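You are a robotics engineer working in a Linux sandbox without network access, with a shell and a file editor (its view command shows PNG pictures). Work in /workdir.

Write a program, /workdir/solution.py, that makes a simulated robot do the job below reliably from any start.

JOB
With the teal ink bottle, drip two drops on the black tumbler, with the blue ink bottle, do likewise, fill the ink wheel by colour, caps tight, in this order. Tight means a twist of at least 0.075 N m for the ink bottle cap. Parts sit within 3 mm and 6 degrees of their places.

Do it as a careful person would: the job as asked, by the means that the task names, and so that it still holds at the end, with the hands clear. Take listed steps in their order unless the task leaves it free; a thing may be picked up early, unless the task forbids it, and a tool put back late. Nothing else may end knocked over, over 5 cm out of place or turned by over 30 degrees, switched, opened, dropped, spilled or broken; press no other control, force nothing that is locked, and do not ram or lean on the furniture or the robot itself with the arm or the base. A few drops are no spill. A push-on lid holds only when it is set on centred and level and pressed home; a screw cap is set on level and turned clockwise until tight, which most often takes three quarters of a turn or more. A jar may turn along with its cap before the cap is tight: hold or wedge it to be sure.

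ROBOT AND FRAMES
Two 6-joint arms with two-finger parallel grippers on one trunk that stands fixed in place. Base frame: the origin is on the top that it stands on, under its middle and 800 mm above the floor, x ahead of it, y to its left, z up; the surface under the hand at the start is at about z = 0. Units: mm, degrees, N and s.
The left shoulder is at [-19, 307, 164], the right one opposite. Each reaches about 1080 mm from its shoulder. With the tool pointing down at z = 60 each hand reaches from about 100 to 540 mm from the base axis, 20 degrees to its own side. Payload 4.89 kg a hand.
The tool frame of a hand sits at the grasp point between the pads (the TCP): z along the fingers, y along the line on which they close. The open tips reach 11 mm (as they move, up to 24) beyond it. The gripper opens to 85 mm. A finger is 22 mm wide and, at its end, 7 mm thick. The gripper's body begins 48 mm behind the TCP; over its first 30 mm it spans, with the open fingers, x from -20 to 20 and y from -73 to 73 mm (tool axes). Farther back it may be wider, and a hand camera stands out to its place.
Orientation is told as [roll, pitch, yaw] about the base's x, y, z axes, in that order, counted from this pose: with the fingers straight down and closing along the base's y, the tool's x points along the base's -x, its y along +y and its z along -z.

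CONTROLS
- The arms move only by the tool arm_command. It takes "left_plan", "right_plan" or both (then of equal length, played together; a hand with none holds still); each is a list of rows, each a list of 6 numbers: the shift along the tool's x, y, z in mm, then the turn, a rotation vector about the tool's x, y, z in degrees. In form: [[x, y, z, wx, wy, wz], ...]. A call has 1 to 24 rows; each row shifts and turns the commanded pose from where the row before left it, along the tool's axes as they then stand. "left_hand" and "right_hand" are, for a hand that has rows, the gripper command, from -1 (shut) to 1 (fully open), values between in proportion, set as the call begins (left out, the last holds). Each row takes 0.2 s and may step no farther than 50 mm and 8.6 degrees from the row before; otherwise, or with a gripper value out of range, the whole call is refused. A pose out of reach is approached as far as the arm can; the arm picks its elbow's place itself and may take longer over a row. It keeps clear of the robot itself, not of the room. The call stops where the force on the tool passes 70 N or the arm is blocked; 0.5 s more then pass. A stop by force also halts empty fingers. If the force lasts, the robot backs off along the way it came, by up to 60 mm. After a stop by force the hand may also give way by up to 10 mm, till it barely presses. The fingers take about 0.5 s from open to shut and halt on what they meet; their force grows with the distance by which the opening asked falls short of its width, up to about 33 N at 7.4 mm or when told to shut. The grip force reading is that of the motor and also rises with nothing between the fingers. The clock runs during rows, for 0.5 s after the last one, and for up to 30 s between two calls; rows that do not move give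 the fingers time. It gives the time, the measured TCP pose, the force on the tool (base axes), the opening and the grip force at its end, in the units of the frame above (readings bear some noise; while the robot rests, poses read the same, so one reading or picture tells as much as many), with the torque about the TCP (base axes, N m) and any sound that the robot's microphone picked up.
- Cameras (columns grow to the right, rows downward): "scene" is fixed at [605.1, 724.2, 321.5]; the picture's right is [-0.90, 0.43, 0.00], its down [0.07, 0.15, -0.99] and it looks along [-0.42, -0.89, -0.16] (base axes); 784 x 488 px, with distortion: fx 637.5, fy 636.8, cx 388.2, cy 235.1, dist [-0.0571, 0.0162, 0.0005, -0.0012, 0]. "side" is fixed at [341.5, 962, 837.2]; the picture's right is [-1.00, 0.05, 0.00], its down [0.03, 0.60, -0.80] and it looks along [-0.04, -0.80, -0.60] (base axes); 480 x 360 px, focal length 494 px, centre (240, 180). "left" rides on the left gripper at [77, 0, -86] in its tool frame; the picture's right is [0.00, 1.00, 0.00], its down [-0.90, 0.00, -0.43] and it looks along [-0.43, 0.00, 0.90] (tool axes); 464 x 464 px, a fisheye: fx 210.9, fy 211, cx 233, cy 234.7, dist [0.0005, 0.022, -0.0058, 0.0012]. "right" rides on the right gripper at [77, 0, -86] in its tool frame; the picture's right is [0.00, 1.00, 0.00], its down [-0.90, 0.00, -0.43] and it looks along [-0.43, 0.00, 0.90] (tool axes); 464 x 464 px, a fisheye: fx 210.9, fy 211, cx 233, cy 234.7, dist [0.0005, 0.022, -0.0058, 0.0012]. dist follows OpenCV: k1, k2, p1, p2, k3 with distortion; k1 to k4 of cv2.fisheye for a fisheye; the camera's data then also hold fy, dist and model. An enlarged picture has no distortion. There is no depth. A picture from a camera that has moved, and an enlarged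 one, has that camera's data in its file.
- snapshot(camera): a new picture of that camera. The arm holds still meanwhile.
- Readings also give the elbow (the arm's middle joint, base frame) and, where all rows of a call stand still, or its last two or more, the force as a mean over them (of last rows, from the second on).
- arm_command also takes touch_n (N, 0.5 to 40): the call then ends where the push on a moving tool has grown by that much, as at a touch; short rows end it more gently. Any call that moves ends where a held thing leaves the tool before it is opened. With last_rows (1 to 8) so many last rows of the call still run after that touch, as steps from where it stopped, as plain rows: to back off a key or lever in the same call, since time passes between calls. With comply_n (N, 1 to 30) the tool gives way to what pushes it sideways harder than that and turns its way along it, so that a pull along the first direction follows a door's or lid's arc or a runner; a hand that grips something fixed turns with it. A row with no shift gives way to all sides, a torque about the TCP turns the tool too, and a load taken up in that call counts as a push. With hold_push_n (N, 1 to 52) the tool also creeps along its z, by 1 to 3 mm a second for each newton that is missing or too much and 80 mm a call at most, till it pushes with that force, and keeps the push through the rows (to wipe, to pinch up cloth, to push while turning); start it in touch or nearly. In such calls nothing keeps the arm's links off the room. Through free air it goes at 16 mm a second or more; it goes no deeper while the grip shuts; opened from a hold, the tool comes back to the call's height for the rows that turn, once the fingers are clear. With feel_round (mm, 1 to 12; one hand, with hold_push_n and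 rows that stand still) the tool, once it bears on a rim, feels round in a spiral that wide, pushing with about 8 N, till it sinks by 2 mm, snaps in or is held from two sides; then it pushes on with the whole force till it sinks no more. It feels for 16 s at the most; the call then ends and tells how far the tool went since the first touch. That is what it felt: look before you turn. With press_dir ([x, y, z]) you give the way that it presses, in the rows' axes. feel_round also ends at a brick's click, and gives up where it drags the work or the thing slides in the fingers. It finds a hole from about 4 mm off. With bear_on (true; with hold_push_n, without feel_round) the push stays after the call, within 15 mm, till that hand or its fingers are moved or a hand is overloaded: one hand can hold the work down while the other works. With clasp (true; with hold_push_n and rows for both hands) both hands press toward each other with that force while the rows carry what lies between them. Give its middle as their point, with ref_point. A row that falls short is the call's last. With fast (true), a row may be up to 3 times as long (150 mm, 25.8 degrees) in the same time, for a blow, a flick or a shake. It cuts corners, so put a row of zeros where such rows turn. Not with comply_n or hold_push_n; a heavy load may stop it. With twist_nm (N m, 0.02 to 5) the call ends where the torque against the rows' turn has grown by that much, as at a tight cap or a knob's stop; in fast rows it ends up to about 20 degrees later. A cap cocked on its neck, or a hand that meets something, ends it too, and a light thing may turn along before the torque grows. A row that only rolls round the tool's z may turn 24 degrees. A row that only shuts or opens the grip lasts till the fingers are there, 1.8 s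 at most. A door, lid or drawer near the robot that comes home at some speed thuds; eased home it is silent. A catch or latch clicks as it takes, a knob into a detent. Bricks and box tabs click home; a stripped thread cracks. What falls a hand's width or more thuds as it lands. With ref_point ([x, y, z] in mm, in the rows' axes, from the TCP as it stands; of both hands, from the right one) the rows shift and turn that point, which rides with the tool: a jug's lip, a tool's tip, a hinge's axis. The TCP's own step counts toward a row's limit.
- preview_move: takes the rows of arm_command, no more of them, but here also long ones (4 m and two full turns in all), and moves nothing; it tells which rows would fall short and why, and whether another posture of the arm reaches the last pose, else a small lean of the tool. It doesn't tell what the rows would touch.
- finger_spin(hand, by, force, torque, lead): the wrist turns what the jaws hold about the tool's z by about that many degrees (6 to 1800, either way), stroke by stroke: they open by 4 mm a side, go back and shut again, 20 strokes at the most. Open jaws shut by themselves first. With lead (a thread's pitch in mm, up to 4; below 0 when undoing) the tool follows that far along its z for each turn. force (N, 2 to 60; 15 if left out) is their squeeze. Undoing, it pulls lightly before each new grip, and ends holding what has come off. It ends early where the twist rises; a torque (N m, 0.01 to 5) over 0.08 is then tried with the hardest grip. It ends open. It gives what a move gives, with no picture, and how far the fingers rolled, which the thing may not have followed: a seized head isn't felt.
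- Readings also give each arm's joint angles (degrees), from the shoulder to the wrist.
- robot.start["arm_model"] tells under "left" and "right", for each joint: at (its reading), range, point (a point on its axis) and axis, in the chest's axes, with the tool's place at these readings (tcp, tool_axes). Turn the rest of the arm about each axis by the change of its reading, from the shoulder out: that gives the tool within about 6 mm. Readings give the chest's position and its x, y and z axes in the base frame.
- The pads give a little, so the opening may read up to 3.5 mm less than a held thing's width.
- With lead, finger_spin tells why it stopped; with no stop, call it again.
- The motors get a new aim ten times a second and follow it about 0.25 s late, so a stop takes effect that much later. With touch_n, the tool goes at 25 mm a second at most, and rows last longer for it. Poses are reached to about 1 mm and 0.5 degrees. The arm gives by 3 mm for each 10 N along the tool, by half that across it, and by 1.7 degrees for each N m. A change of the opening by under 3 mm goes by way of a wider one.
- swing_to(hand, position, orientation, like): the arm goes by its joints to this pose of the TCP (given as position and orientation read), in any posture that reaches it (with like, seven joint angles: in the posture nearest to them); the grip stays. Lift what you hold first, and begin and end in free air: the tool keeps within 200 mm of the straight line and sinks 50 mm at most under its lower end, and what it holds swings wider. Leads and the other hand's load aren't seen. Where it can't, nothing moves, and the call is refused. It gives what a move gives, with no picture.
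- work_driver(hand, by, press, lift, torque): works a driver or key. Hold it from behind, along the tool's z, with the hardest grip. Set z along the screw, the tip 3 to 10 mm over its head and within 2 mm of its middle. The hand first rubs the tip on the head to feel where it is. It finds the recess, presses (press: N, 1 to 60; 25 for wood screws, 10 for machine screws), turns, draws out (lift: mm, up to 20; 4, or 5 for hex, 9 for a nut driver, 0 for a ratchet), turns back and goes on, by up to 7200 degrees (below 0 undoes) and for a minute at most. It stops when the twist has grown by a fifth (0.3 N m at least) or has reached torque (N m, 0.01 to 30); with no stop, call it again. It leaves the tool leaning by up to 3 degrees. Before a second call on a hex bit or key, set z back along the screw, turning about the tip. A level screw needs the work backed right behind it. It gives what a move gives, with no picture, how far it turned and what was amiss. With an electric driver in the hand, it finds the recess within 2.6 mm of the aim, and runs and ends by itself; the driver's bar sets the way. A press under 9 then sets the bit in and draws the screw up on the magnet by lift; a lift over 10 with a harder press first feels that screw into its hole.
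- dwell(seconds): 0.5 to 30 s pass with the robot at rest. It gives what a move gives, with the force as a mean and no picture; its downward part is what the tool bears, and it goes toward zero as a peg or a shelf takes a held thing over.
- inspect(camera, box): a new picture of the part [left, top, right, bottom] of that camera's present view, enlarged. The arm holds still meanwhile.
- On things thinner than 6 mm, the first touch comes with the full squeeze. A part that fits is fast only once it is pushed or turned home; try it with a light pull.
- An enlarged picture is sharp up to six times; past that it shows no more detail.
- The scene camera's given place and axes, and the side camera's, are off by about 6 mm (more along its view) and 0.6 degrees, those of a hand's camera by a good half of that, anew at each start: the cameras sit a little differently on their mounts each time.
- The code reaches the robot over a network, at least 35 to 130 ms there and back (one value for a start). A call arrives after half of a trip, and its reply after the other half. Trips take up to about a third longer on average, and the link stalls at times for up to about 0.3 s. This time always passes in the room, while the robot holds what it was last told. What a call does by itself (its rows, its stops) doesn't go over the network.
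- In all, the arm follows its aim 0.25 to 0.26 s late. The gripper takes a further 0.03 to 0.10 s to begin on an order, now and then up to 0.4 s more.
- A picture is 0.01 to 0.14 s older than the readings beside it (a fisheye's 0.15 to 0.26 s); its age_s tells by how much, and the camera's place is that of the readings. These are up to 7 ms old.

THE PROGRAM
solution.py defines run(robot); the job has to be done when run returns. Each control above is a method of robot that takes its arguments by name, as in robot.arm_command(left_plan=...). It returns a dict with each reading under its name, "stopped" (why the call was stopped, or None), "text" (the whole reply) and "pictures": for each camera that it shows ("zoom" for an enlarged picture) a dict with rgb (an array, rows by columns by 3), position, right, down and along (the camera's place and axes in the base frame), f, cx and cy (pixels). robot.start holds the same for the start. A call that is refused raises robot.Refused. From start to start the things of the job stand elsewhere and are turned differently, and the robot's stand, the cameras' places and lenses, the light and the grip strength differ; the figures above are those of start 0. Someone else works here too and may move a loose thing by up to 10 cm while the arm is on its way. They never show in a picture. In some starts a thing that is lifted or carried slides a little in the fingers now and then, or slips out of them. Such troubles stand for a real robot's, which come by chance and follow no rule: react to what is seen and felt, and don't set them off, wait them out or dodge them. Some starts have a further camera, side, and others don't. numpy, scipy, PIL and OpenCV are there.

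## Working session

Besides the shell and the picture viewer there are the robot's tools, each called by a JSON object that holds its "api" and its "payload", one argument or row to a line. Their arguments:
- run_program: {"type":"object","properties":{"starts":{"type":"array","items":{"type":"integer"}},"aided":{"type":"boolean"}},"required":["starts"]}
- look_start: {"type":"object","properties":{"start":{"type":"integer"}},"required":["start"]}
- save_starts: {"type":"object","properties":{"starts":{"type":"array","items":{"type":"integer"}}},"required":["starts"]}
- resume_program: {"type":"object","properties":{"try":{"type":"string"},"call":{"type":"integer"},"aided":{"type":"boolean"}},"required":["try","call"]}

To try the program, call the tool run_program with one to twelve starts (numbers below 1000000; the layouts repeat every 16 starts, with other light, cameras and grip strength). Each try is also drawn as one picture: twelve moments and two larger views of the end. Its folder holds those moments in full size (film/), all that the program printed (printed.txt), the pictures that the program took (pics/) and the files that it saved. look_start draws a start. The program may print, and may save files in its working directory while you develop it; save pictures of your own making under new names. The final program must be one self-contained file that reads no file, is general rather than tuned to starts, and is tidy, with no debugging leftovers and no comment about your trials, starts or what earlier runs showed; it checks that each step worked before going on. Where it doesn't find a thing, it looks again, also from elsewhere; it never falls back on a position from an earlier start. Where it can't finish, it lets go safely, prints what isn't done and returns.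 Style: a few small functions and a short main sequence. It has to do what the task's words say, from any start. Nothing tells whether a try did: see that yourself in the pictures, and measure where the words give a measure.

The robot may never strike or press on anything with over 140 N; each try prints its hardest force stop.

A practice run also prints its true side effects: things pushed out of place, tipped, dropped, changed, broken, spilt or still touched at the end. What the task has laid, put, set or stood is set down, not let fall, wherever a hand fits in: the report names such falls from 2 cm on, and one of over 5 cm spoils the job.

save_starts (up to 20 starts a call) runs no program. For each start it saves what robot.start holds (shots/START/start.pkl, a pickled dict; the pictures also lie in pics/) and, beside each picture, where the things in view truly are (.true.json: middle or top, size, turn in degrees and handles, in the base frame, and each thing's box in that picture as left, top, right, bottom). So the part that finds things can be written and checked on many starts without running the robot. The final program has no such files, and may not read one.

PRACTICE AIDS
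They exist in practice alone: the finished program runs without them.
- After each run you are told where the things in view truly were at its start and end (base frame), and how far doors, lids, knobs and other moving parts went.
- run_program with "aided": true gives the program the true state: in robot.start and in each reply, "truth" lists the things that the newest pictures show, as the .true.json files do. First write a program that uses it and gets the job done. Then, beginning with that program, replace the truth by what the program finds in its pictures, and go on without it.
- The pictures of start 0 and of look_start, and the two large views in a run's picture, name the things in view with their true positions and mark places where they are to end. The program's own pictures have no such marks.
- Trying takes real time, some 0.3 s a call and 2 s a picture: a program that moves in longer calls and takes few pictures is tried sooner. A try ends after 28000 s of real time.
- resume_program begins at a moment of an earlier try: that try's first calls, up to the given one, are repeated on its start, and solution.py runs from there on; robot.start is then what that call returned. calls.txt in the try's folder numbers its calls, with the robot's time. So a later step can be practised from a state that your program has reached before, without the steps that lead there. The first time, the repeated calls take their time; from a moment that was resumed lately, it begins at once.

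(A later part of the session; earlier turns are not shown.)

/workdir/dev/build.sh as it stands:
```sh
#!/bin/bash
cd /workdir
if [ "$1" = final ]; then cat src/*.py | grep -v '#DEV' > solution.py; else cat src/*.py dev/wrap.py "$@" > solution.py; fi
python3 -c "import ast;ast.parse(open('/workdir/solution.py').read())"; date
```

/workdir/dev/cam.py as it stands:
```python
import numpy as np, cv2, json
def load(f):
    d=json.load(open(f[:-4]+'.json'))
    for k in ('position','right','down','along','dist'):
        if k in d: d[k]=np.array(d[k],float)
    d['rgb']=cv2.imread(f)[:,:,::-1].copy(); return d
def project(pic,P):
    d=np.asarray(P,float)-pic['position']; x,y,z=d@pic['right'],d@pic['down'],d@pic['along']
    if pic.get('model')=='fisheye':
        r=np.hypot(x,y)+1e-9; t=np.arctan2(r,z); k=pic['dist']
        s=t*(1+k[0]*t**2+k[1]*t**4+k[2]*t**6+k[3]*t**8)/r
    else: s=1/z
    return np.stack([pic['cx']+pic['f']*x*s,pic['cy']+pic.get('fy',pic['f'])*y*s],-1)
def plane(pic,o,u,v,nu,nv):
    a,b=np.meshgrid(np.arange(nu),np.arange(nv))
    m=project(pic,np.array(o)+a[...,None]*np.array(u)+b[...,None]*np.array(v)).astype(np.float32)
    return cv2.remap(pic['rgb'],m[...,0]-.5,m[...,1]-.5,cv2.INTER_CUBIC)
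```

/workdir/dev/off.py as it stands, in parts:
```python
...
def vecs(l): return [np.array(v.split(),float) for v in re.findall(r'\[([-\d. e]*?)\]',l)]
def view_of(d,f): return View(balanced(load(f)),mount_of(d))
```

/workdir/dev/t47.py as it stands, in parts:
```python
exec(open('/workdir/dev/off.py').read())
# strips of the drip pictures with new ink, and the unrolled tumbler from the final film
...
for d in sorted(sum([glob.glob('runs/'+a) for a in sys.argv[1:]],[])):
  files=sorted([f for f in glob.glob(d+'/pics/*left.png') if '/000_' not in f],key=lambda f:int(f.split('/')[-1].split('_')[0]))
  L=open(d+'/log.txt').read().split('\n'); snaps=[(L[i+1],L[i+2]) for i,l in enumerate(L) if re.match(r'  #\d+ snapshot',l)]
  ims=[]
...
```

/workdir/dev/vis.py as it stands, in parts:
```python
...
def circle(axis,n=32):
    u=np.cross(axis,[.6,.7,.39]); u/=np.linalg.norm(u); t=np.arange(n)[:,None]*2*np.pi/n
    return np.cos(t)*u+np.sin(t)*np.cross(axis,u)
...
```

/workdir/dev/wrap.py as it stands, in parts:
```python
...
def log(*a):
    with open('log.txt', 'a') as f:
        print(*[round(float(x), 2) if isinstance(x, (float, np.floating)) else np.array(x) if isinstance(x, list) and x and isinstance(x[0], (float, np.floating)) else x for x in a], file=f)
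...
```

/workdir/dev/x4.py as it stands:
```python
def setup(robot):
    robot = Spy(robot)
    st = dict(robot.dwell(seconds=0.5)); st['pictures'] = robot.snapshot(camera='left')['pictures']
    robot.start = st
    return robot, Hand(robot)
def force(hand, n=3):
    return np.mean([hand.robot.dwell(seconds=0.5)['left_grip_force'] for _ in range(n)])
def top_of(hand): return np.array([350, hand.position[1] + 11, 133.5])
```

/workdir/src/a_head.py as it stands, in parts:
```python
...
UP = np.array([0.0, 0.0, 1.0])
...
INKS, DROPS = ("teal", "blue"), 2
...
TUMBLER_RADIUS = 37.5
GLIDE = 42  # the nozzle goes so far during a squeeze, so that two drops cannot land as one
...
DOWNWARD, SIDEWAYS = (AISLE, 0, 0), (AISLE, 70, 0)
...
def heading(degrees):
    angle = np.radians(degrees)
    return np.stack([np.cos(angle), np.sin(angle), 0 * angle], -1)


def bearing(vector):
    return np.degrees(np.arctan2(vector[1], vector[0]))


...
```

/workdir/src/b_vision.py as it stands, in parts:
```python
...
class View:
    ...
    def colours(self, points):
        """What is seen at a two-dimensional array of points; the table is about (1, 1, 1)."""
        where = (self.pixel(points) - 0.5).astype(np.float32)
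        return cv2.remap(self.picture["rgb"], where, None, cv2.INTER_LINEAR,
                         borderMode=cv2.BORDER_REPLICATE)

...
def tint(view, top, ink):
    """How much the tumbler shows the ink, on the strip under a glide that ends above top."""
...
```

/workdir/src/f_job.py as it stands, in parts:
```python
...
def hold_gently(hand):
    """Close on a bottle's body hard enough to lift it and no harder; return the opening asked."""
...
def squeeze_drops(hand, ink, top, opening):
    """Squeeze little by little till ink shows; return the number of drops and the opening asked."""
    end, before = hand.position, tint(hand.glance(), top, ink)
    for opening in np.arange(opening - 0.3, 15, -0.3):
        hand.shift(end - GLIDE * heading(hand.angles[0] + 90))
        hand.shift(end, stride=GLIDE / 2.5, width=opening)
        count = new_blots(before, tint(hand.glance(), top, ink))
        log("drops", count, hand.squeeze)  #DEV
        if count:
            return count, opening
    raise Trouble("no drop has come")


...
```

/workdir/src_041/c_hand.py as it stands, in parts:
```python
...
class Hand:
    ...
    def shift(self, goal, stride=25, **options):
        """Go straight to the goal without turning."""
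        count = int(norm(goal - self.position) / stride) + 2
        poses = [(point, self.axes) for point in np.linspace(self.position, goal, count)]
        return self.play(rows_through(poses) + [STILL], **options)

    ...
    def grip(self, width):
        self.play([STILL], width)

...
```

View /workdir/view/a.png

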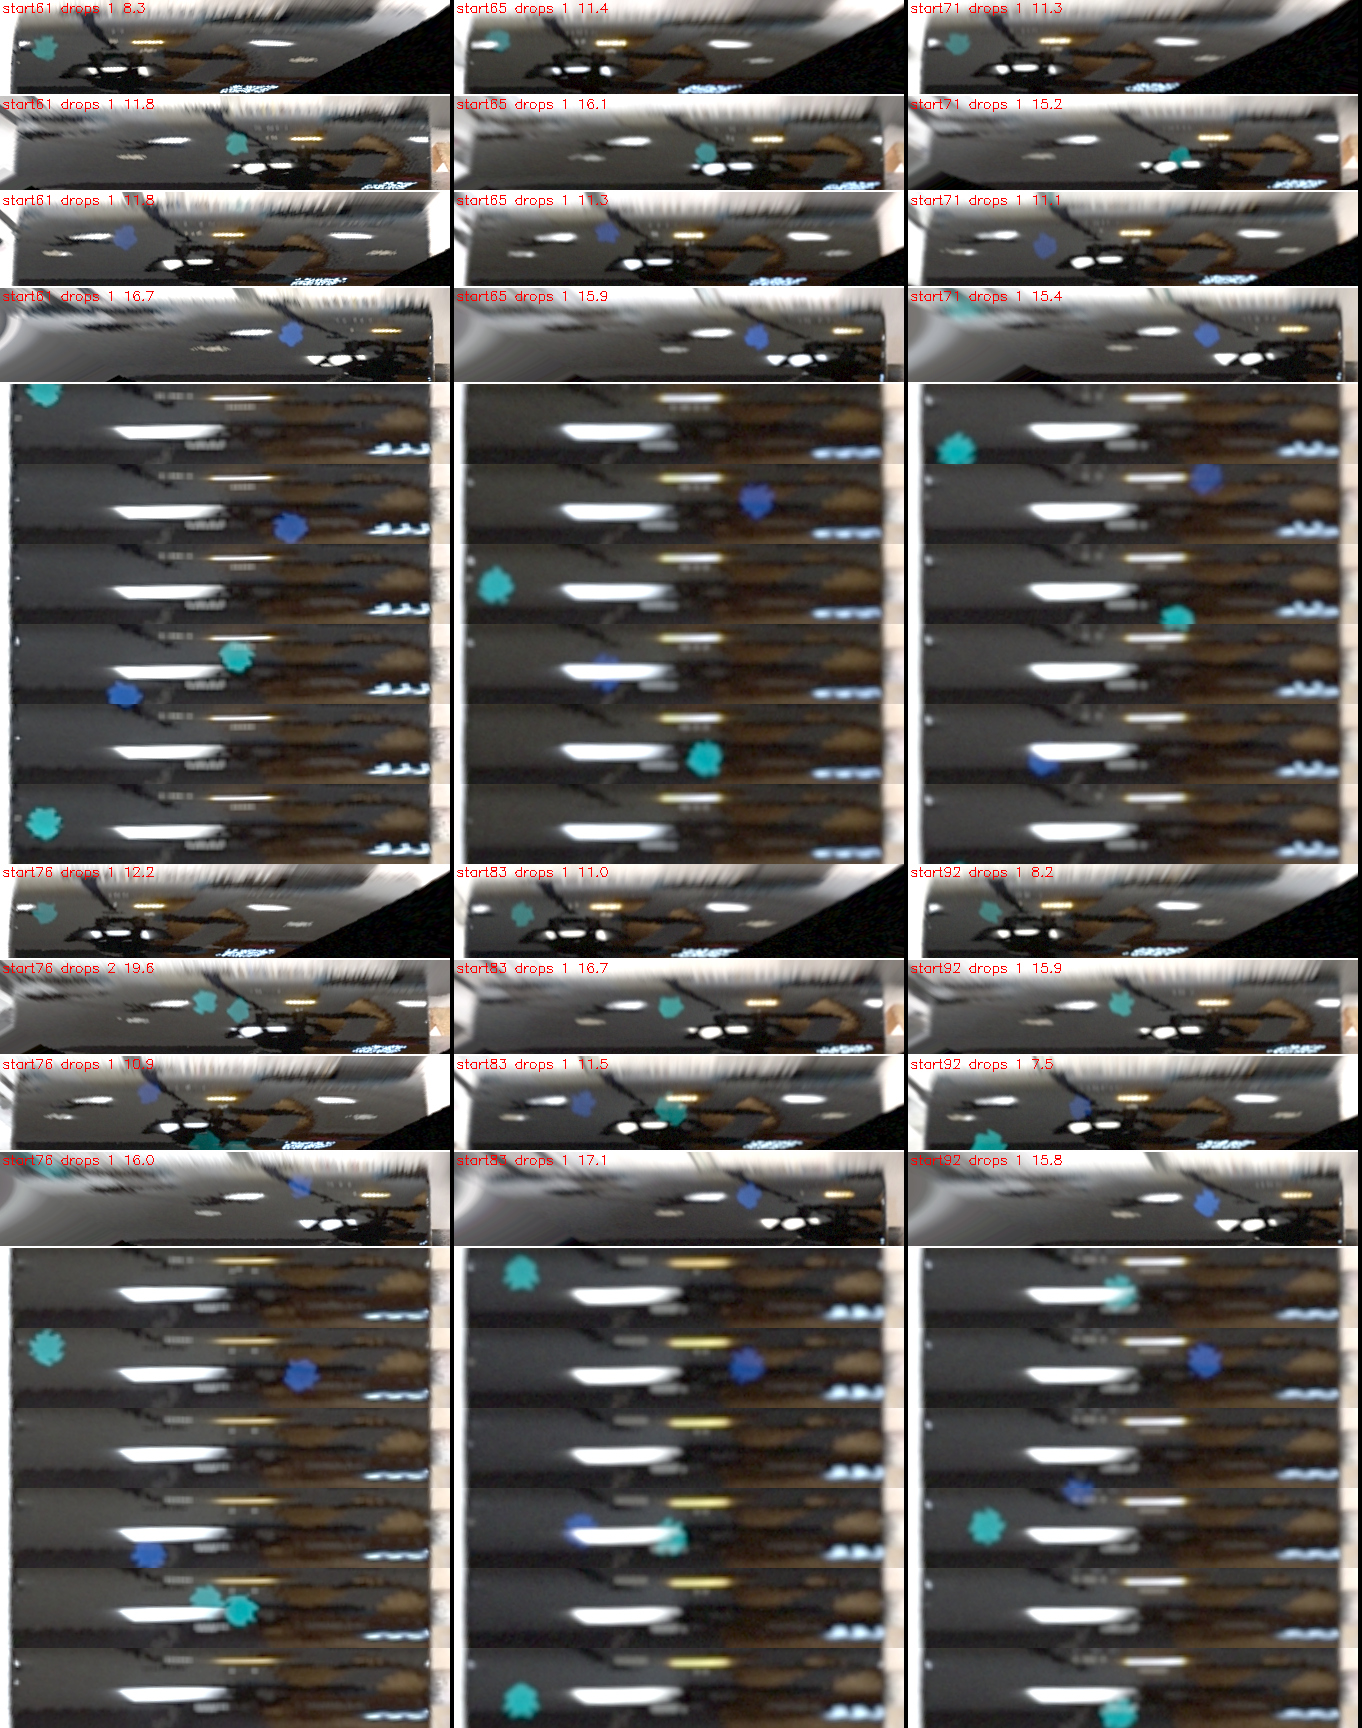

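```bash
cd /workdir && for s in 76 61 83; do echo == $s; awk '/^  #/ && /hand=(2[0-9]|34)/ {for(i=1;i<=NF;i++){if($i~/^hand=/)h=$i; if($i=="w")w=$(i+1); if($i=="g")g=$(i+1); if($i=="t")t=$(i+1)}; printf "%s t%s %s w%s g%s | prev w%s g%s\n",$1,t,h,w,g,pw,pg} /^  #.* w /{for(i=1;i<=NF;i++){if($i=="w")pw=$(i+1); if($i=="g")pg=$(i+1)}} /^drops [12]/{print}' runs/049_start$s/log.txt; done
```

```text
== 76
#75 t130.1 hand=26.0 w27.6 g4.3 | prev w46.1 g0.1
#82 t143.7 hand=25.7 w27.6 g5.3 | prev w27.6 g5.2
#85 t146.6 hand=25.4 w27.6 g7.8 | prev w27.6 g5.7
#88 t149.5 hand=25.1 w27.6 g8.1 | prev w27.6 g7.6
#91 t152.4 hand=24.8 w27.6 g12.2 | prev w27.6 g8.4
drops 1 12.2
#96 t158.1 hand=24.5 w27.6 g12.2 | prev w27.6 g11.9
#99 t161.0 hand=24.2 w27.6 g11.1 | prev w27.6 g11.6
#102 t163.9 hand=23.9 w27.6 g11.4 | prev w27.6 g11.6
#105 t166.8 hand=23.6 w27.6 g19.6 | prev w27.6 g12.2
drops 2 19.6
#133 t214.4 hand=26.0 w27.8 g16.4 | prev w46.4 g0.1
#134 t215.3 hand=34.0 w33.4 g0.1 | prev w27.8 g16.4
#135 t216.3 hand=26.3 w27.5 g1.9 | prev w33.4 g0.1
#136 t217.1 hand=25.9 w27.5 g2.3 | prev w27.5 g1.9
#137 t218.0 hand=25.5 w27.5 g10.4 | prev w27.5 g2.3
#138 t218.8 hand=34.0 w33.5 g0.1 | prev w27.5 g10.4
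#139 t219.8 hand=25.8 w27.5 g5.5 | prev w33.5 g0.1
#146 t233.3 hand=25.5 w27.5 g5.0 | prev w27.5 g5.2
#149 t236.2 hand=25.2 w27.5 g10.9 | prev w27.5 g4.4
drops 1 10.9
#154 t241.9 hand=24.9 w27.5 g11.3 | prev w27.5 g11.1
#157 t244.8 hand=24.6 w27.5 g11.5 | prev w27.5 g10.9
#160 t247.7 hand=24.3 w27.5 g10.9 | prev w27.5 g11.5
#163 t250.6 hand=24.0 w27.5 g16.0 | prev w27.5 g10.6
drops 1 16.0
== 61
#77 t139.1 hand=26.0 w27.5 g3.4 | prev w46.4 g0.1
#84 t152.8 hand=25.7 w27.5 g3.3 | prev w27.5 g3.9
#87 t155.8 hand=25.4 w27.5 g8.3 | prev w27.5 g3.3
drops 1 8.3
#92 t161.5 hand=25.1 w27.5 g7.6 | prev w27.5 g7.8
#95 t164.4 hand=24.8 w27.5 g8.1 | prev w27.5 g8.0
#98 t167.4 hand=24.5 w27.5 g7.9 | prev w27.5 g8.0
#101 t170.4 hand=24.2 w27.5 g11.8 | prev w27.5 g8.0
drops 1 11.8
#126 t216.3 hand=26.0 w28.0 g4.1 | prev w46.3 g0.2
#133 t230.0 hand=25.7 w28.0 g4.2 | prev w28.0 g4.1
#136 t233.0 hand=25.4 w28.0 g7.3 | prev w28.0 g3.9
#139 t235.9 hand=25.1 w28.0 g7.4 | prev w28.0 g7.6
#142 t238.9 hand=24.8 w28.0 g7.3 | prev w28.0 g7.5
#145 t241.8 hand=24.5 w28.0 g6.8 | prev w28.0 g7.6
#148 t244.8 hand=24.2 w28.0 g11.8 | prev w28.0 g7.0
drops 1 11.8
#153 t250.5 hand=23.9 w28.0 g12.1 | prev w28.0 g12.3
#156 t253.5 hand=23.6 w28.0 g12.3 | prev w28.0 g11.8
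#159 t256.4 hand=23.3 w28.0 g12.2 | prev w28.0 g12.1
#162 t259.4 hand=23.0 w28.0 g16.7 | prev w28.0 g12.1
drops 1 16.7
== 83
#68 t124.5 hand=26.0 w27.6 g42.2 | prev w46.4 g0.0
#69 t125.5 hand=34.0 w33.7 g0.0 | prev w27.6 g42.2
#70 t126.5 hand=26.3 w27.5 g2.2 | prev w33.7 g0.0
#71 t127.3 hand=25.9 w27.5 g2.4 | prev w27.5 g2.2
#72 t128.9 hand=25.5 w27.5 g5.4 | prev w27.5 g2.4
#79 t142.9 hand=25.2 w27.5 g5.6 | prev w27.5 g5.3
#82 t145.9 hand=24.9 w27.5 g11.0 | prev w27.5 g5.6
drops 1 11.0
#87 t151.8 hand=24.6 w27.5 g11.2 | prev w27.5 g11.5
#90 t154.8 hand=24.3 w27.5 g11.6 | prev w27.5 g11.4
#93 t157.8 hand=24.0 w27.5 g11.5 | prev w27.5 g11.6
#96 t160.9 hand=23.7 w27.5 g16.7 | prev w27.5 g11.2
drops 1 16.7
#123 t209.5 hand=26.0 w28.2 g5.0 | prev w46.2 g0.0
#130 t223.4 hand=25.7 w28.2 g5.5 | prev w28.2 g5.4
#133 t226.5 hand=25.4 w28.2 g7.4 | prev w28.2 g5.0
#136 t229.5 hand=25.1 w28.2 g8.0 | prev w28.2 g7.8
#139 t232.6 hand=24.8 w28.2 g11.5 | prev w28.2 g7.3
drops 1 11.5
#144 t238.4 hand=24.5 w28.2 g12.6 | prev w28.2 g12.3
#147 t241.4 hand=24.2 w28.2 g11.8 | prev w28.2 g11.9
#150 t244.4 hand=23.9 w27.3 g12.0 | prev w27.3 g11.7
#153 t247.5 hand=23.6 w27.3 g17.1 | prev w27.3 g11.9
drops 1 17.1
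```

```bash
cd /workdir && for d in runs/03[1-9]_* runs/04[01]_*; do [ -f $d/log.txt ] || continue; awk -v n=$(basename $d) 'BEGIN{printf "%s: ",n} /^  #/ && /plan=1 hand=2[0-9]/ {for(i=1;i<=NF;i++){if($i~/^hand=/)h=substr($i,6); if($i=="w")w=$(i+1); if($i=="g")g=$(i+1)}; if(w>26&&w<29.5&&(g>lg+1.3||g<lg-2)){printf "%s%.1f@%.1f ",(g<lg-2?"| ":""),g,w-h;} lg=g} /^blot/{if($2>0.15)printf "* "} END{print ""}' $d/log.txt; done | cut -c1-220
```

```text
031_start39: 3.6@1.9 7.1@2.4 * 9.3@3.4 12.4@4.4 * 33.6@1.6 | 3.1@1.3 6.6@2.3 * 9.8@3.3 13.3@4.3 * 
031_start43: 3.2@1.5 6.8@2.0 * 10.7@3.0 * | 4.1@1.6 7.7@2.6 * 11.0@3.6 15.3@4.6 * 
031_start44: 3.0@1.7 7.1@2.7 10.0@4.2 * 13.3@5.2 * | 3.2@2.0 5.2@3.0 7.6@3.5 * 10.5@4.5 13.6@6.0 * 
031_start45: 2.8@1.9 4.7@2.3 7.2@3.3 9.5@3.8 * 11.7@4.8 14.4@5.8 * | 3.6@1.8 7.1@2.8 10.0@3.8 * 12.6@4.8 14.9@5.8 * 
031_start46: 3.5@1.9 7.2@2.4 * 10.5@3.4 14.9@4.4 * | 2.7@1.6 6.2@2.0 10.2@2.9 * 14.3@4.4 * 
031_start47: 4.0@1.6 6.2@2.9 8.6@4.4 * 11.6@5.4 14.0@6.4 * | 4.2@1.7 6.6@3.2 9.1@4.2 * 11.3@5.2 14.1@6.2 * 
031_start48: 2.8@2.1 5.1@1.9 6.3@2.9 9.9@3.4 * 12.5@4.4 14.9@5.4 * | 3.9@2.0 7.4@3.0 9.3@4.0 * 12.0@5.0 14.7@6.0 * 
031_start49: 2.7@1.4 6.0@2.2 | 2.6@2.0 5.6@2.4 5.9@3.2 8.7@3.7 10.9@4.7 * 13.7@5.7 17.7@7.2 * | 3.7@1.6 6.1@2.6 8.6@3.6 * 11.4@4.6 13.5@5.6 * 
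031_start51: 5.4@2.0 6.9@3.0 9.5@3.5 * 12.2@4.5 14.6@5.0 * | 3.9@1.9 6.4@2.4 9.0@3.4 * 11.9@4.4 14.8@4.9 * 
031_start58: 3.5@1.4 4.7@1.9 7.8@2.4 10.7@3.4 * 13.4@3.9 * | 3.5@1.4 7.6@1.9 10.8@2.9 * 14.0@3.9 * 
031_start59: 3.0@1.5 6.4@2.5 9.6@4.0 * 12.2@5.0 14.9@5.5 * | 3.7@2.0 6.3@3.0 9.6@4.5 * 12.3@5.0 14.7@6.0 * 
031_start60: 2.7@1.4 3.9@2.2 6.6@2.7 8.8@3.7 * 11.7@4.7 14.0@5.7 * | 3.5@1.5 6.6@2.5 9.4@4.0 * 11.9@5.0 13.8@6.0 * 
032_start39: 3.4@1.7 6.2@2.7 9.9@3.2 * 12.8@4.2 * 33.4@1.5 | 3.4@1.2 6.2@2.2 8.8@3.2 * 12.7@4.2 * 
032_start45: 3.0@1.4 9.7@1.5 | 3.0@1.3 6.1@2.3 9.3@3.8 * 12.0@4.3 * | 3.5@2.2 6.6@3.2 9.2@4.2 * 11.9@4.7 14.8@5.7 * 
032_start49: 2.7@1.2 6.3@2.1 8.2@3.6 * 11.0@4.6 13.4@5.1 * | 3.3@2.3 6.4@3.3 8.3@4.3 * 11.1@5.3 12.7@6.3 * 
032_start52: 3.7@1.5 7.8@2.5 11.1@3.5 * 14.9@4.5 * | 4.3@1.5 7.9@2.5 11.5@4.0 * 14.3@4.5 * 
032_start55: 2.4@1.5 4.1@1.9 8.3@2.9 11.4@4.4 * 14.2@5.4 * | 2.6@1.7 5.5@2.1 8.0@3.6 10.9@4.6 * 14.2@5.6 * 
032_start58: 3.9@1.6 4.8@2.1 7.7@2.6 10.8@3.6 * 13.6@4.1 * | 3.9@1.4 4.9@1.9 7.9@2.4 * 10.7@3.4 14.0@3.9 * 
032_start61: 3.1@1.7 7.5@2.2 12.1@3.2 * 17.2@4.2 * 40.8@1.7 | 3.4@1.7 7.9@2.7 * 12.4@3.7 16.8@4.7 * 
032_start67: 3.4@1.6 5.9@2.6 8.3@3.6 * 10.3@4.1 13.1@5.1 * | 3.6@1.9 5.6@2.4 7.6@3.9 * 10.5@4.4 12.9@5.4 * 
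034_start67: 
035_start45: 2.6@1.4 4.8@1.8 9.6@3.3 * 12.3@4.3 14.6@5.3 * 
035_start50: 3.2@1.6 7.0@2.6 10.9@3.6 * 13.1@4.6 * | 3.7@2.1 5.3@2.6 7.6@3.1 11.2@4.1 * 13.4@4.6 * 
035_start53: 7.1@1.7 | 3.2@1.1 4.5@1.6 7.3@2.1 11.9@2.6 * 16.5@3.6 * 10.0@2.3 | 5.0@1.9 9.1@2.4 * 15.5@3.4 * 
035_start54: 3.3@1.9 8.0@2.9 10.9@3.9 * 14.5@4.9 * | 4.4@1.3 8.1@2.3 11.6@3.3 * 14.3@4.8 * 
035_start56: 35.7@1.4 | 3.2@1.0 7.0@1.5 9.8@2.5 * 13.9@3.0 * | 4.2@2.1 9.4@2.6 * 14.0@3.6 * 
035_start61: 4.1@2.0 7.3@2.5 * 12.1@3.5 17.2@4.5 * 
035_start67: 4.0@1.6 5.6@2.6 8.5@3.6 * 10.4@4.1 12.7@5.1 * | 2.9@1.8 5.7@2.3 8.1@3.8 * 11.0@4.3 12.4@5.3 * 
035_start76: 6.0@1.7 10.9@2.5 * 12.4@3.5 16.4@4.0 * 5.0@2.1 10.8@2.6 * 12.5@3.6 16.3@4.1 * 
039_start45: 3.8@1.6 7.1@2.6 9.6@3.6 * 11.9@4.6 14.9@5.6 * | 2.8@1.4 4.9@1.8 7.0@2.3 9.7@3.3 * 12.1@4.3 14.7@5.3 * | 0.0@-0.3 
039_start50: 3.2@1.8 7.8@2.8 10.7@3.8 * 13.9@4.8 * | 3.2@1.5 5.3@2.0 7.3@2.5 10.1@3.5 * 13.7@4.5 * 
039_start57: 12.1@1.7 | 3.8@1.0 8.4@2.0 * 12.0@3.0 15.5@4.0 * 4.0@2.1 8.5@2.6 11.9@3.6 * 15.6@4.6 * 
039_start61: 3.1@1.3 8.1@1.8 * 12.1@2.8 * | 3.9@1.4 8.2@1.9 11.8@2.9 * 16.1@3.9 * 
039_start62: 3.8@2.2 6.0@2.7 * 9.8@3.7 13.5@4.7 * | 3.1@1.6 6.2@2.1 * 9.7@3.1 14.0@4.1 * 
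039_start63: 3.6@2.0 5.2@3.0 7.9@4.0 9.9@4.5 * 11.7@5.5 14.9@7.0 * 
039_start67: 3.2@1.3 4.3@2.2 * 8.2@3.2 10.8@4.2 12.6@5.2 * | 3.2@1.9 6.2@2.4 8.7@3.9 * 10.4@4.4 12.5@5.4 * 
039_start76: 5.4@2.3 7.9@2.8 11.9@3.3 * 16.1@4.3 * 40.3@1.6 | 4.1@1.2 10.9@2.2 * 15.5@3.7 * 
040_start63: 
041_start65: 3.6@1.5 6.9@2.0 11.1@3.0 * 15.8@4.0 * 21.7@1.7 | 5.5@1.5 7.8@2.5 * 11.1@3.5 16.7@4.5 * 
041_start68: 9.2@1.6 | 2.1@1.2 32.6@1.7 | 3.8@1.3 5.6@2.3 * 9.0@3.3 12.5@4.3 * | 5.1@1.9 8.7@2.9 * 12.8@3.8 15.7@4.8 * 
041_start71: 5.5@2.0 10.1@2.5 * 14.8@3.5 * 38.1@1.7 | 3.5@1.3 10.5@2.3 * 15.2@3.8 * 
041_start74: 4.3@1.7 8.4@2.7 * 12.3@3.7 16.4@5.2 * | 3.7@1.4 8.2@2.4 * 12.1@3.9 15.4@4.9 * 
041_start77: 4.6@1.5 6.7@2.0 9.8@3.0 * 14.2@3.5 * | 4.6@1.1 7.4@2.1 * 10.7@3.1 13.8@3.6 * | 0.0@-0.5 
041_start79: 3.6@2.1 7.1@3.1 10.9@4.6 * 14.0@5.6 * | 3.5@1.4 5.1@2.4 8.1@2.9 10.6@3.9 * 14.0@4.9 * 
041_start83: 3.7@1.5 9.3@2.3 * 12.6@3.3 17.3@3.8 * | 5.0@1.9 7.5@2.4 12.2@3.4 * 16.9@3.9 * 
041_start92: 3.4@1.7 5.4@2.7 8.0@3.7 9.7@4.7 * 11.3@5.7 15.3@7.2 * | 2.8@2.0 5.7@2.9 7.1@4.4 9.7@4.9 * 11.6@5.9 16.0@7.4 * 
```

```bash
cd /workdir && cat > dev/x7.py <<'EOF'
def run(robot):
    robot, hand = setup(robot)
    hand.angles = np.array(SIDEWAYS, float)
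    low = hand.position
    for cycle in range(60):
        opening = hold_gently(hand); seq = ['%.1f' % hand.squeeze]; last = hand.squeeze
        hand.shift(low + 20 * UP)
        sign = 1
        for _ in range(12):
            opening -= 0.4
            if cycle % 2: hand.shift(low + [0, 42 * (sign > 0), 20], stride=42 / 2.5, width=opening); sign = -sign
            else: hand.grip(opening)
            if hand.squeeze > last + 1.5: seq.append('%.1f@%.1f' % (hand.squeeze, hand.width - opening))
            last = hand.squeeze
            if last > 17.5: break
        print('GS'[1 - cycle % 2], *seq, file=open('seq.txt', 'a'))
        hand.shift(low + 20 * UP); hand.shift(low); hand.grip(34)
EOF
dev/build.sh dev/x4.py dev/x7.py; grep -n "#7[2-6] " runs/049_start76/log.txt | cut -c1-200
```

```text
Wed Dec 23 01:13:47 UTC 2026
137:  #72 arm_c plan=2 t 123.4 [184.6  -1.3 114. ] [  1.5  69.8 -18.5] F [-1.3 -0.2  0.6] M -0.01 w 46.1 g 0.0 q7 8.9  
138:  #73 arm_c plan=2 t 124.4 [184.6  -1.3 114.1] [  1.5  69.8 -18.5] F [ 0.7 -0.2  0.5] M 0.01 w 46.1 g 0.1 q7 8.9  
139:  #74 arm_c plan=18 touch_n=5 t 128.5 [183.7  -1.6  31.9] [  1.5  69.8 -18.5] F [ 0.4 -0.4  0.2] M 0.01 w 46.1 g 0.1 q7 8.9  
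140:  #75 arm_c plan=1 hand=26.0 t 130.1 [183.7  -2.   31.8] [  0.8  70.1 -19.1] F [0.5 0.4 1.3] M 0.02 w 27.6 g 4.3 q7 8.5  
141:  #76 arm_c plan=8 t 132.3 [183.2  -1.3 190.2] [  1.   69.9 -19.3] F [ 0.6  0.4 -0.5] M -0.05 w 27.6 g 5.6 q7 8.6  
```

{"api": "resume_program", "payload": {
  "try": "049_start76",
  "call": 74,
  "aided": true
}}

```text
start 76: the program crashed; ended at 133 s after 4 calls; force stops 0; side effects: ink teal is still touched; picture: runs/050_start76/film.png
truly, at the start (base frame, mm): teal ink bottle middle [215.0, -200.0, 43.0], turned -72.0 degrees; black tumbler middle [350.0, 135.0, 96.0], turned 0.0 degrees; blue ink bottle middle [206.0, -254.0, 43.0], turned -70.0 degrees; red ink bottle middle [297.0, -142.0, 43.0], turned -142.0 degrees; orange ink bottle middle [274.0, -198.0, 43.0], turned -85.0 degrees; yellow ink bottle middle [345.0, -324.0, 43.0], turned -14.0 degrees; green ink bottle middle [290.0, -264.0, 43.0], turned -96.0 degrees; purple ink bottle middle [207.0, -316.0, 43.0], turned -89.0 degrees; pink ink bottle middle [238.0, -409.0, 13.0], turned -93.0 degrees; white ink bottle middle [232.0, -142.0, 43.0], turned -84.0 degrees; ink bottle cap middle [167.0, -173.0, 17.0], turned -91.0 degrees; ink bottle cap middle [157.0, -229.0, 17.0], turned -90.0 degrees; white tumbler middle [675.0, -439.0, 285.0], turned -90.0 degrees; pink foam arm middle [675.0, -435.0, 175.0], turned -90.0 degrees; lid middle [535.0, -180.0, 83.0], turned -65.0 degrees; alcohol spray bottle trigger middle [649.0, -550.0, 180.0], turned to -0.0 degrees (shut 0.0, open 20.0)
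truly, at the end (base frame, mm): teal ink bottle middle [172.0, 2.0, 45.0], turned -171.0 degrees; black tumbler middle [350.0, 135.0, 96.0], turned 180.0 degrees; blue ink bottle middle [206.0, -254.0, 43.0], turned -70.0 degrees; red ink bottle middle [297.0, -142.0, 43.0], turned -142.0 degrees; orange ink bottle middle [274.0, -198.0, 43.0], turned -85.0 degrees; yellow ink bottle middle [345.0, -324.0, 43.0], turned -14.0 degrees; green ink bottle middle [290.0, -264.0, 43.0], turned -96.0 degrees; purple ink bottle middle [207.0, -316.0, 43.0], turned -89.0 degrees; pink ink bottle middle [238.0, -409.0, 13.0], turned -93.0 degrees; white ink bottle middle [232.0, -142.0, 43.0], turned -84.0 degrees; ink bottle cap middle [167.0, -173.0, 17.0], turned -91.0 degrees; ink bottle cap middle [157.0, -229.0, 17.0], turned -90.0 degrees; ink bottle cap middle [232.0, -142.0, 73.0], turned -84.0 degrees; ink bottle cap middle [297.0, -142.0, 73.0], turned -142.0 degrees; parchment sheet middle [365.0, 89.0, 1.0], its own corners [[202.0, 272.0, 0.0], [224.0, -112.0, 5.0], [529.0, -94.0, 5.0], [506.0, 290.0, 0.0]], 100% lying open; ink bottle cap middle [274.0, -198.0, 73.0], turned -85.0 degrees
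truly, parts that move: alcohol spray bottle trigger turns from 0 (shut) to 20 (open) degrees: -0 at the start, -0 to -0 on the way, -0 at the end; drive socket turns from 0 (shut) to 360 (open) degrees: 359.5 at the start, 359.5 to 626.2 on the way, 626.2 at the end; dial turns from 0 (shut) to 355 (open) degrees: 0 at the start, 0 to 0 on the way, 0 at the end
Traceback (most recent call last):
  File "solution.py", line 1103, in run
    hand.shift(low + 20 * UP)
    ~~~~~~~~~~^^^^^^^^^^^^^^^
  File "solution.py", line 548, in shift
    return self.play(rows_through(poses) + [STILL], **options)
           ~~~~~~~~~^^^^^^^^^^^^^^^^^^^^^^^^^^^^^^^^^^^^^^^^^^
  File "solution.py", line 505, in play
    raise Trouble(stop)
<run_path>.Trouble: stopped in row 2 (left hand): the held thing left the tool; the commanded pose is now the measured one
```

```bash
cd /workdir && cut -c1-330 runs/050_start76/log.txt; grep -h -B1 "held thing left" runs/0[34]*/log.txt | grep -B1 "w 2[6-9]\.. g" | cut -c1-200 | head -40
```

```text
  #1 dwell seconds=0.5 t 129.6 [183.7  -1.5  31.9] [  1.5  69.8 -18.5] F [-0.9  0.2  0.4] M 0.02 w 46.1 g 0.1 q7 8.9  
  #2 snapshot
  #3 arm_c plan=1 hand=26.0 t 131.3 [183.6  -1.9  31.7] [  1.2  70.  -18.8] F [ 0.4 -1.   0.2] M 0.03 w 27.5 g 3.6 q7 8.7  
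  #4 arm_c plan=2 t 132.7 [183.7  -2.1  52.3] [  0.6  70.  -19.4] F [ 1.4 -0.1 -0.2] M 0.01 w 27.5 g 4.4 q7 8.5 STOP stopped in row 2 (left hand): the held thing left the tool; the commanded pose is now the measured one 
--
  #67 arm_c plan=1 hand=26.0 t 117.5 [180.5 -15.5  32.9] [ -0.4  69.7 -20.2] F [0.2 0.5 1.1] M 0.01 w 27.6 g 4.0 q7 8.8  
--
--
  #65 arm_c plan=1 hand=26.0 t 118.7 [181.1   8.1  31.6] [  0.   69.7 -19.8] F [-0.1  0.3  0.1] M -0.04 w 27.4 g 3.0 q7 8.3  
--
  #238 arm_c plan=1 hand=34.0 t 342.3 [141.4  59.1  32.3] [  0.6  69.9 -19.5] F [-0.5  0.7  0.7] M 0.01 w 33.5 g 0.0 q7 7.9  
  #239 arm_c plan=1 hand=26.3 t 344.1 [141.4  59.1  32.3] [  0.6  69.9 -19.5] F [ 0.  -0.4  0.1] M 0.0 w 27.4 g 3.2 q7 7.9 STOP stopped in row 1 (left hand): the held thing left the tool; the commande
--
--
  #67 arm_c plan=1 hand=26.0 t 113.5 [184.6  -0.1  33. ] [ -1.   70.2 -20.7] F [-0.3  0.   0. ] M -0.02 w 27.3 g 3.2 q7 7.9  
--
--
  #288 arm_c plan=1 hand=0.0 t 464.6 [186.8  23.2  27. ] [ -0.1 -30.  -20.2] F [0.3 0.4 0.4] M -0.03 w 27.8 g 41.5 q7 41.3  
--
  #70 arm_c plan=1 hand=34.0 t 122.9 [182.5   0.4  32.7] [  0.5  69.9 -19.6] F [0.1 0.3 0.2] M 0.0 w 34.0 g 0.0 q7 8.4  
  #71 arm_c plan=1 hand=26.3 t 125.0 [182.6   0.4  32.7] [  0.5  69.9 -19.6] F [0.4 0.1 0.3] M 0.0 w 27.5 g 2.1 q7 8.4 STOP stopped in row 1 (left hand): the held thing left the tool; the commanded po
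--
  #67 arm_c plan=18 touch_n=5 t 124.4 [187.2  -3.1  32.5] [  0.5  69.9 -19.7] F [ 0.  -0.3  0.5] M 0.04 w 46.5 g 0.0 q7 8.4  
  #68 arm_c plan=1 hand=26.0 t 126.3 [187.4  -3.2  32.6] [  0.5  69.9 -19.7] F [ 0.5 -0.4  0.4] M -0.02 w 27.5 g 3.7 q7 8.4 STOP stopped in row 1 (left hand): the held thing left the tool; the command
```

```bash
cd /workdir && cat > dev/x7.py <<'EOF'
def run(robot):
    robot, hand = setup(robot)
    hand.angles = np.array(SIDEWAYS, float)
    low = hand.position
    for cycle in range(60):
      try:
        opening = hold_gently(hand); seq = ['%.1f' % hand.squeeze]; last = hand.squeeze
        hand.shift(low + 4 * UP)
        sign = 1
        for _ in range(12):
            opening -= 0.4
            if cycle % 2: hand.shift(low + [0, 42 * (sign > 0), 4], stride=42 / 2.5, width=opening); sign = -sign
            else: hand.grip(opening)
            if hand.squeeze > last + 1.5: seq.append('%.1f@%.1f' % (hand.squeeze, hand.width - opening))
            last = hand.squeeze
            if last > 17.5: break
        print('GS'[1 - cycle % 2], *seq, file=open('seq.txt', 'a'))
        hand.shift(low + 4 * UP); hand.shift(low); hand.grip(34)
      except Trouble as t:
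        print(cycle, str(t)[:50]); hand.shift(low); hand.grip(34)
EOF
dev/build.sh dev/x4.py dev/x7.py
```

```text
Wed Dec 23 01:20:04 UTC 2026
```

{"api": "resume_program", "payload": {
  "try": "049_start76",
  "call": 74,
  "aided": true
}}

```text
start 76: the program ran to its end; ended at 1033 s after 800 calls; force stops 0; side effects: none; picture: runs/051_start76/film.png
truly, at the start (base frame, mm): teal ink bottle middle [215.0, -200.0, 43.0], turned -72.0 degrees; black tumbler middle [350.0, 135.0, 96.0], turned 0.0 degrees; blue ink bottle middle [206.0, -254.0, 43.0], turned -70.0 degrees; red ink bottle middle [297.0, -142.0, 43.0], turned -142.0 degrees; orange ink bottle middle [274.0, -198.0, 43.0], turned -85.0 degrees; yellow ink bottle middle [345.0, -324.0, 43.0], turned -14.0 degrees; green ink bottle middle [290.0, -264.0, 43.0], turned -96.0 degrees; purple ink bottle middle [207.0, -316.0, 43.0], turned -89.0 degrees; pink ink bottle middle [238.0, -409.0, 13.0], turned -93.0 degrees; white ink bottle middle [232.0, -142.0, 43.0], turned -84.0 degrees; ink bottle cap middle [167.0, -173.0, 17.0], turned -91.0 degrees; ink bottle cap middle [157.0, -229.0, 17.0], turned -90.0 degrees; white tumbler middle [675.0, -439.0, 285.0], turned -90.0 degrees; pink foam arm middle [675.0, -435.0, 175.0], turned -90.0 degrees; lid middle [535.0, -180.0, 83.0], turned -65.0 degrees; alcohol spray bottle trigger middle [649.0, -550.0, 180.0], turned to -0.0 degrees (shut 0.0, open 20.0)
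truly, at the end (base frame, mm): teal ink bottle middle [170.0, 4.0, 43.0], turned -154.0 degrees; black tumbler middle [350.0, 141.0, 95.0], turned 0.0 degrees; blue ink bottle middle [206.0, -254.0, 43.0], turned -70.0 degrees; red ink bottle middle [297.0, -142.0, 43.0], turned -142.0 degrees; orange ink bottle middle [274.0, -198.0, 43.0], turned -85.0 degrees; yellow ink bottle middle [345.0, -324.0, 43.0], turned -14.0 degrees; green ink bottle middle [290.0, -264.0, 43.0], turned -96.0 degrees; purple ink bottle middle [207.0, -316.0, 43.0], turned -89.0 degrees; pink ink bottle middle [238.0, -409.0, 13.0], turned -93.0 degrees; white ink bottle middle [232.0, -142.0, 43.0], turned -84.0 degrees; ink bottle cap middle [167.0, -173.0, 17.0], turned -91.0 degrees; ink bottle cap middle [157.0, -229.0, 17.0], turned -90.0 degrees; ink bottle cap middle [232.0, -142.0, 73.0], turned -84.0 degrees; ink bottle cap middle [297.0, -142.0, 73.0], turned -142.0 degrees; parchment sheet middle [365.0, 90.0, 1.0], its own corners [[202.0, 273.0, 0.0], [224.0, -111.0, 5.0], [528.0, -93.0, 5.0], [506.0, 291.0, 0.0]], 100% lying open; ink bottle cap middle [274.0, -198.0, 73.0], turned -85.0 degrees
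truly, parts that move: alcohol spray bottle trigger turns from 0 (shut) to 20 (open) degrees: -0 at the start, -0 to -0 on the way, -0 at the end
0 stopped in row 2 (left hand): the held thing left
```

```bash
cd /workdir; sort -s -k1,1 runs/051_start76/seq.txt
```

```text
G 3.8 7.9@2.7 11.3@3.5 15.7@3.9 20.3@5.1
G 2.9 7.6@2.1 11.2@3.3 15.9@3.7 20.2@4.5
G 3.1 8.3@1.9 11.7@3.1 17.0@3.5 20.2@4.3
G 3.4 7.0@1.8 11.3@3.0 15.7@3.4 20.5@4.2
G 3.6 7.4@2.1 11.4@3.3 16.2@3.7 20.3@4.9
G 3.9 9.1@2.2 15.5@3.4 20.4@4.2
G 5.5 11.1@2.5 16.3@3.7 20.3@4.5
G 4.3 9.3@2.0 15.0@3.2 20.1@4.0
G 5.2 10.7@2.6 15.8@3.8 20.4@4.6
G 5.0 10.5@2.2 15.9@3.8 20.1@4.2
G 4.2 8.7@2.1 15.1@3.3 20.2@4.1
G 4.9 7.3@1.8 15.9@3.0 20.2@4.2
G 5.3 7.6@2.0 15.5@3.2 20.3@4.4
G 4.5 8.1@1.9 15.8@3.1 19.7@3.9
G 4.2 8.8@2.0 15.6@3.2 19.9@4.0
G 5.1 7.8@2.0 15.2@3.2 20.3@4.4
G 4.4 11.2@2.2 12.0@3.4 19.9@4.2
G 5.3 7.3@2.8 11.6@3.2 16.2@4.0 20.0@5.2
G 5.0 7.5@2.6 11.9@3.0 15.9@3.8 20.6@5.0
G 4.8 11.0@2.5 15.3@3.7 20.5@4.5
G 5.3 7.7@2.1 12.0@2.5 16.1@3.3 20.4@4.5
G 4.1 11.0@2.6 16.4@3.8 20.2@4.6
G 4.3 10.9@2.4 16.5@3.6 20.1@4.4
G 4.3 11.0@2.5 15.9@3.7 19.8@4.5
G 4.7 10.9@2.2 16.5@3.4 20.2@4.2
G 4.9 11.2@2.4 16.2@3.6 20.2@4.4
G 4.2 7.6@2.1 12.2@2.9 16.1@3.7 20.5@4.5
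G 5.2 9.0@1.6 11.4@2.4 15.8@3.2 20.5@4.0
G 5.1 8.5@1.9 11.3@2.7 15.9@3.5 20.6@4.3
G 4.8 8.4@1.8 11.7@2.6 15.6@3.4 20.6@4.2
S 3.0 5.3@1.6 10.7@2.0 15.5@3.2 20.8@4.0
S 3.2 7.1@2.3 15.1@3.5 19.8@4.7
S 4.7 7.2@2.1 15.4@3.3 20.0@4.5
S 4.4 7.9@1.9 11.9@3.1 16.1@3.5 20.2@4.3
S 4.4 8.6@2.3 15.0@3.5 20.6@4.3
S 5.1 7.6@2.3 15.5@3.5 20.2@4.3
S 3.8 8.2@2.2 15.2@3.4 20.4@4.2
S 3.7 8.5@1.9 15.6@3.1 20.4@3.9
S 3.4 7.6@2.1 15.4@3.3 20.2@4.5
S 4.1 8.6@1.9 15.4@3.1 20.5@3.9
S 4.1 7.6@1.8 15.0@3.0 20.0@4.2
S 5.2 7.1@2.0 15.8@3.2 20.1@4.4
S 5.4 7.7@2.0 15.0@3.2 20.1@4.4
S 5.1 8.5@2.2 15.3@3.4 20.2@4.2
S 3.3 10.6@1.9 12.2@3.1 20.1@3.9
S 4.0 11.1@2.1 19.8@4.1
S 5.4 7.1@2.2 11.5@2.6 15.9@3.4 20.7@4.6
S 4.6 10.7@2.3 15.7@3.5 20.7@4.3
S 4.5 11.2@2.4 16.3@3.6 20.1@4.4
S 5.1 7.2@2.4 11.8@2.8 15.9@3.6 20.6@4.8
S 5.5 7.4@2.6 11.8@3.0 16.2@3.8 20.6@5.0
S 4.7 10.5@2.7 15.6@3.9 20.5@4.7
S 4.8 10.9@2.7 16.1@3.9 20.6@4.7
S 4.9 11.0@2.5 15.9@3.7 20.5@4.5
S 4.0 11.1@2.4 16.1@3.6 20.6@4.4
S 4.8 10.9@2.5 15.7@3.7 20.6@4.5
S 5.3 11.5@2.3 16.2@3.5 20.4@3.9
S 4.2 11.1@1.6 16.0@2.8 20.5@4.0
S 4.8 8.0@1.9 12.0@2.7 15.8@3.5 20.5@4.3
```

```bash
cd /workdir && python3 - <<'EOF'
import re,numpy as np,cv2
L=[l for l in open('runs/051_start76/log.txt') if 'hand=' in l]
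im=np.full((620,1300,3),255,np.uint8); cyc=0; prev=None
for l in L:
    a=float(re.search(r'hand=([\d.]+)',l)[1]); w=float(re.search(r' w ([\d.]+)',l)[1]); g=float(re.search(r' g ([\d.]+)',l)[1])
    if a>30: cyc+=1; prev=None; continue
    c=tuple(int(x) for x in cv2.applyColorMap(np.uint8([[cyc*255//110]]),cv2.COLORMAP_JET)[0,0])
    cv2.circle(im,(int(40+(26.5-a)*140),int(600-g*25)),3,c,-1)
    cv2.circle(im,(int(700+(w-a-1)*130),int(600-g*25)),3,c,-1)
for g in range(0,24,4): cv2.putText(im,str(g),(2,600-g*25),0,0.4,(0,0,0))
for a in np.arange(22.5,26.6,0.5): cv2.putText(im,str(a),(int(30+(26.5-a)*140),615),0,0.4,(0,0,0))
for a in np.arange(1,5.6,0.5): cv2.putText(im,str(a),(int(690+(a-1)*130),615),0,0.4,(0,0,0))
cv2.imwrite('view/a.png',im); print(cyc)
EOF
```

```text
102
```

View /workdir/view/a.png

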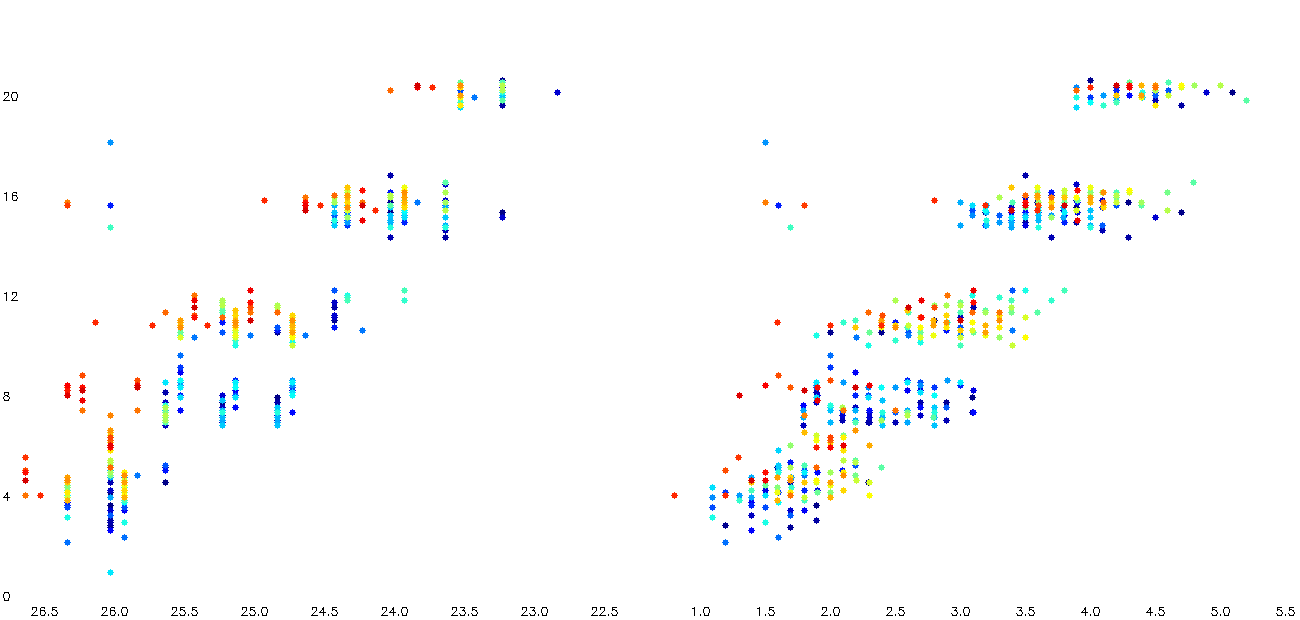

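```bash
cd /workdir && sed -i 's/np.arange(opening - 0.3, 15, -0.3)/np.arange(opening - 0.4, 15, -0.4)/' src/f_job.py && cat > dev/t48.py <<'EOF'
exec(open('/workdir/dev/off.py').read())
R=[]
for d in sorted(sum([glob.glob('runs/'+a) for a in sys.argv[1:]],[])):
  files=sorted([f for f in glob.glob(d+'/pics/*left.png') if '/000_' not in f],key=lambda f:int(f.split('/')[-1].split('_')[0]))
  L=open(d+'/log.txt').read().split('\n'); snaps=[(L[i+1],L[i+2]) for i,l in enumerate(L) if re.match(r'  #\d+ snapshot',l)]
  near,far=vecs([l for l in L if l.startswith('tumbler')][0]); yaw=bearing(far-near)-90; drops=[]
  for k,(f,(t,t2)) in enumerate(zip(files,snaps)):
    ink='teal' if drops.count('teal')<2 else 'blue'
    top=near+(68+GLIDE*(2*drops.count(ink)+INKS.index(ink)))*heading(yaw+90)+TUMBLER_RADIUS*UP
    v=view_of(d,f); T=tint(v,top,ink)
    x, y = np.mgrid[-10:27:0.5, -GLIDE - 12:14:0.5]
    im=v.colours(top + np.dstack([x, y, np.sqrt(TUMBLER_RADIUS ** 2 - x ** 2) - TUMBLER_RADIUS]))
    if not t.startswith('blot'): before=T; bim=im; continue
    n=int(t2.split()[1]); drops+=[ink]*n
    D=T-ndimage.maximum_filter(before,5); m=ndimage.minimum_filter(D.max(0),7).max()
    R.append((ink,n>0,m,d[9:],im,D,bim))
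rows=[]
for ink in INKS:
  for b in (False,True):
    v=sorted([r for r in R if r[:2]==(ink,b)],key=lambda r:r[2]*(1 if b else -1)); print(ink,b,len(v),np.round([r[2] for r in v[:8]],2))
    rows.append(np.hstack([cv2.putText(np.hstack([np.uint8(np.clip(r[4]**0.6*255,0,255))[:,:,::-1],np.uint8(np.clip(r[5]*800,0,255))[...,None].repeat(3,2)]).copy(),'%s %.2f'%(r[3],r[2]),(2,12),0,0.45,(0,0,255)) for r in v[:4]]))
cv2.imwrite('view/a.png',np.vstack(rows))
EOF
python3 dev/t48.py '049_*'
```

```text
teal False 42 [0.05 0.05 0.05 0.05 0.04 0.04 0.04 0.03]
teal True 12 [0.36 0.38 0.39 0.4  0.41 0.41 0.43 0.49]
blue False 48 [0.05 0.05 0.05 0.04 0.03 0.03 0.03 0.03]
blue True 12 [0.26 0.26 0.28 0.28 0.28 0.33 0.33 0.34]
```

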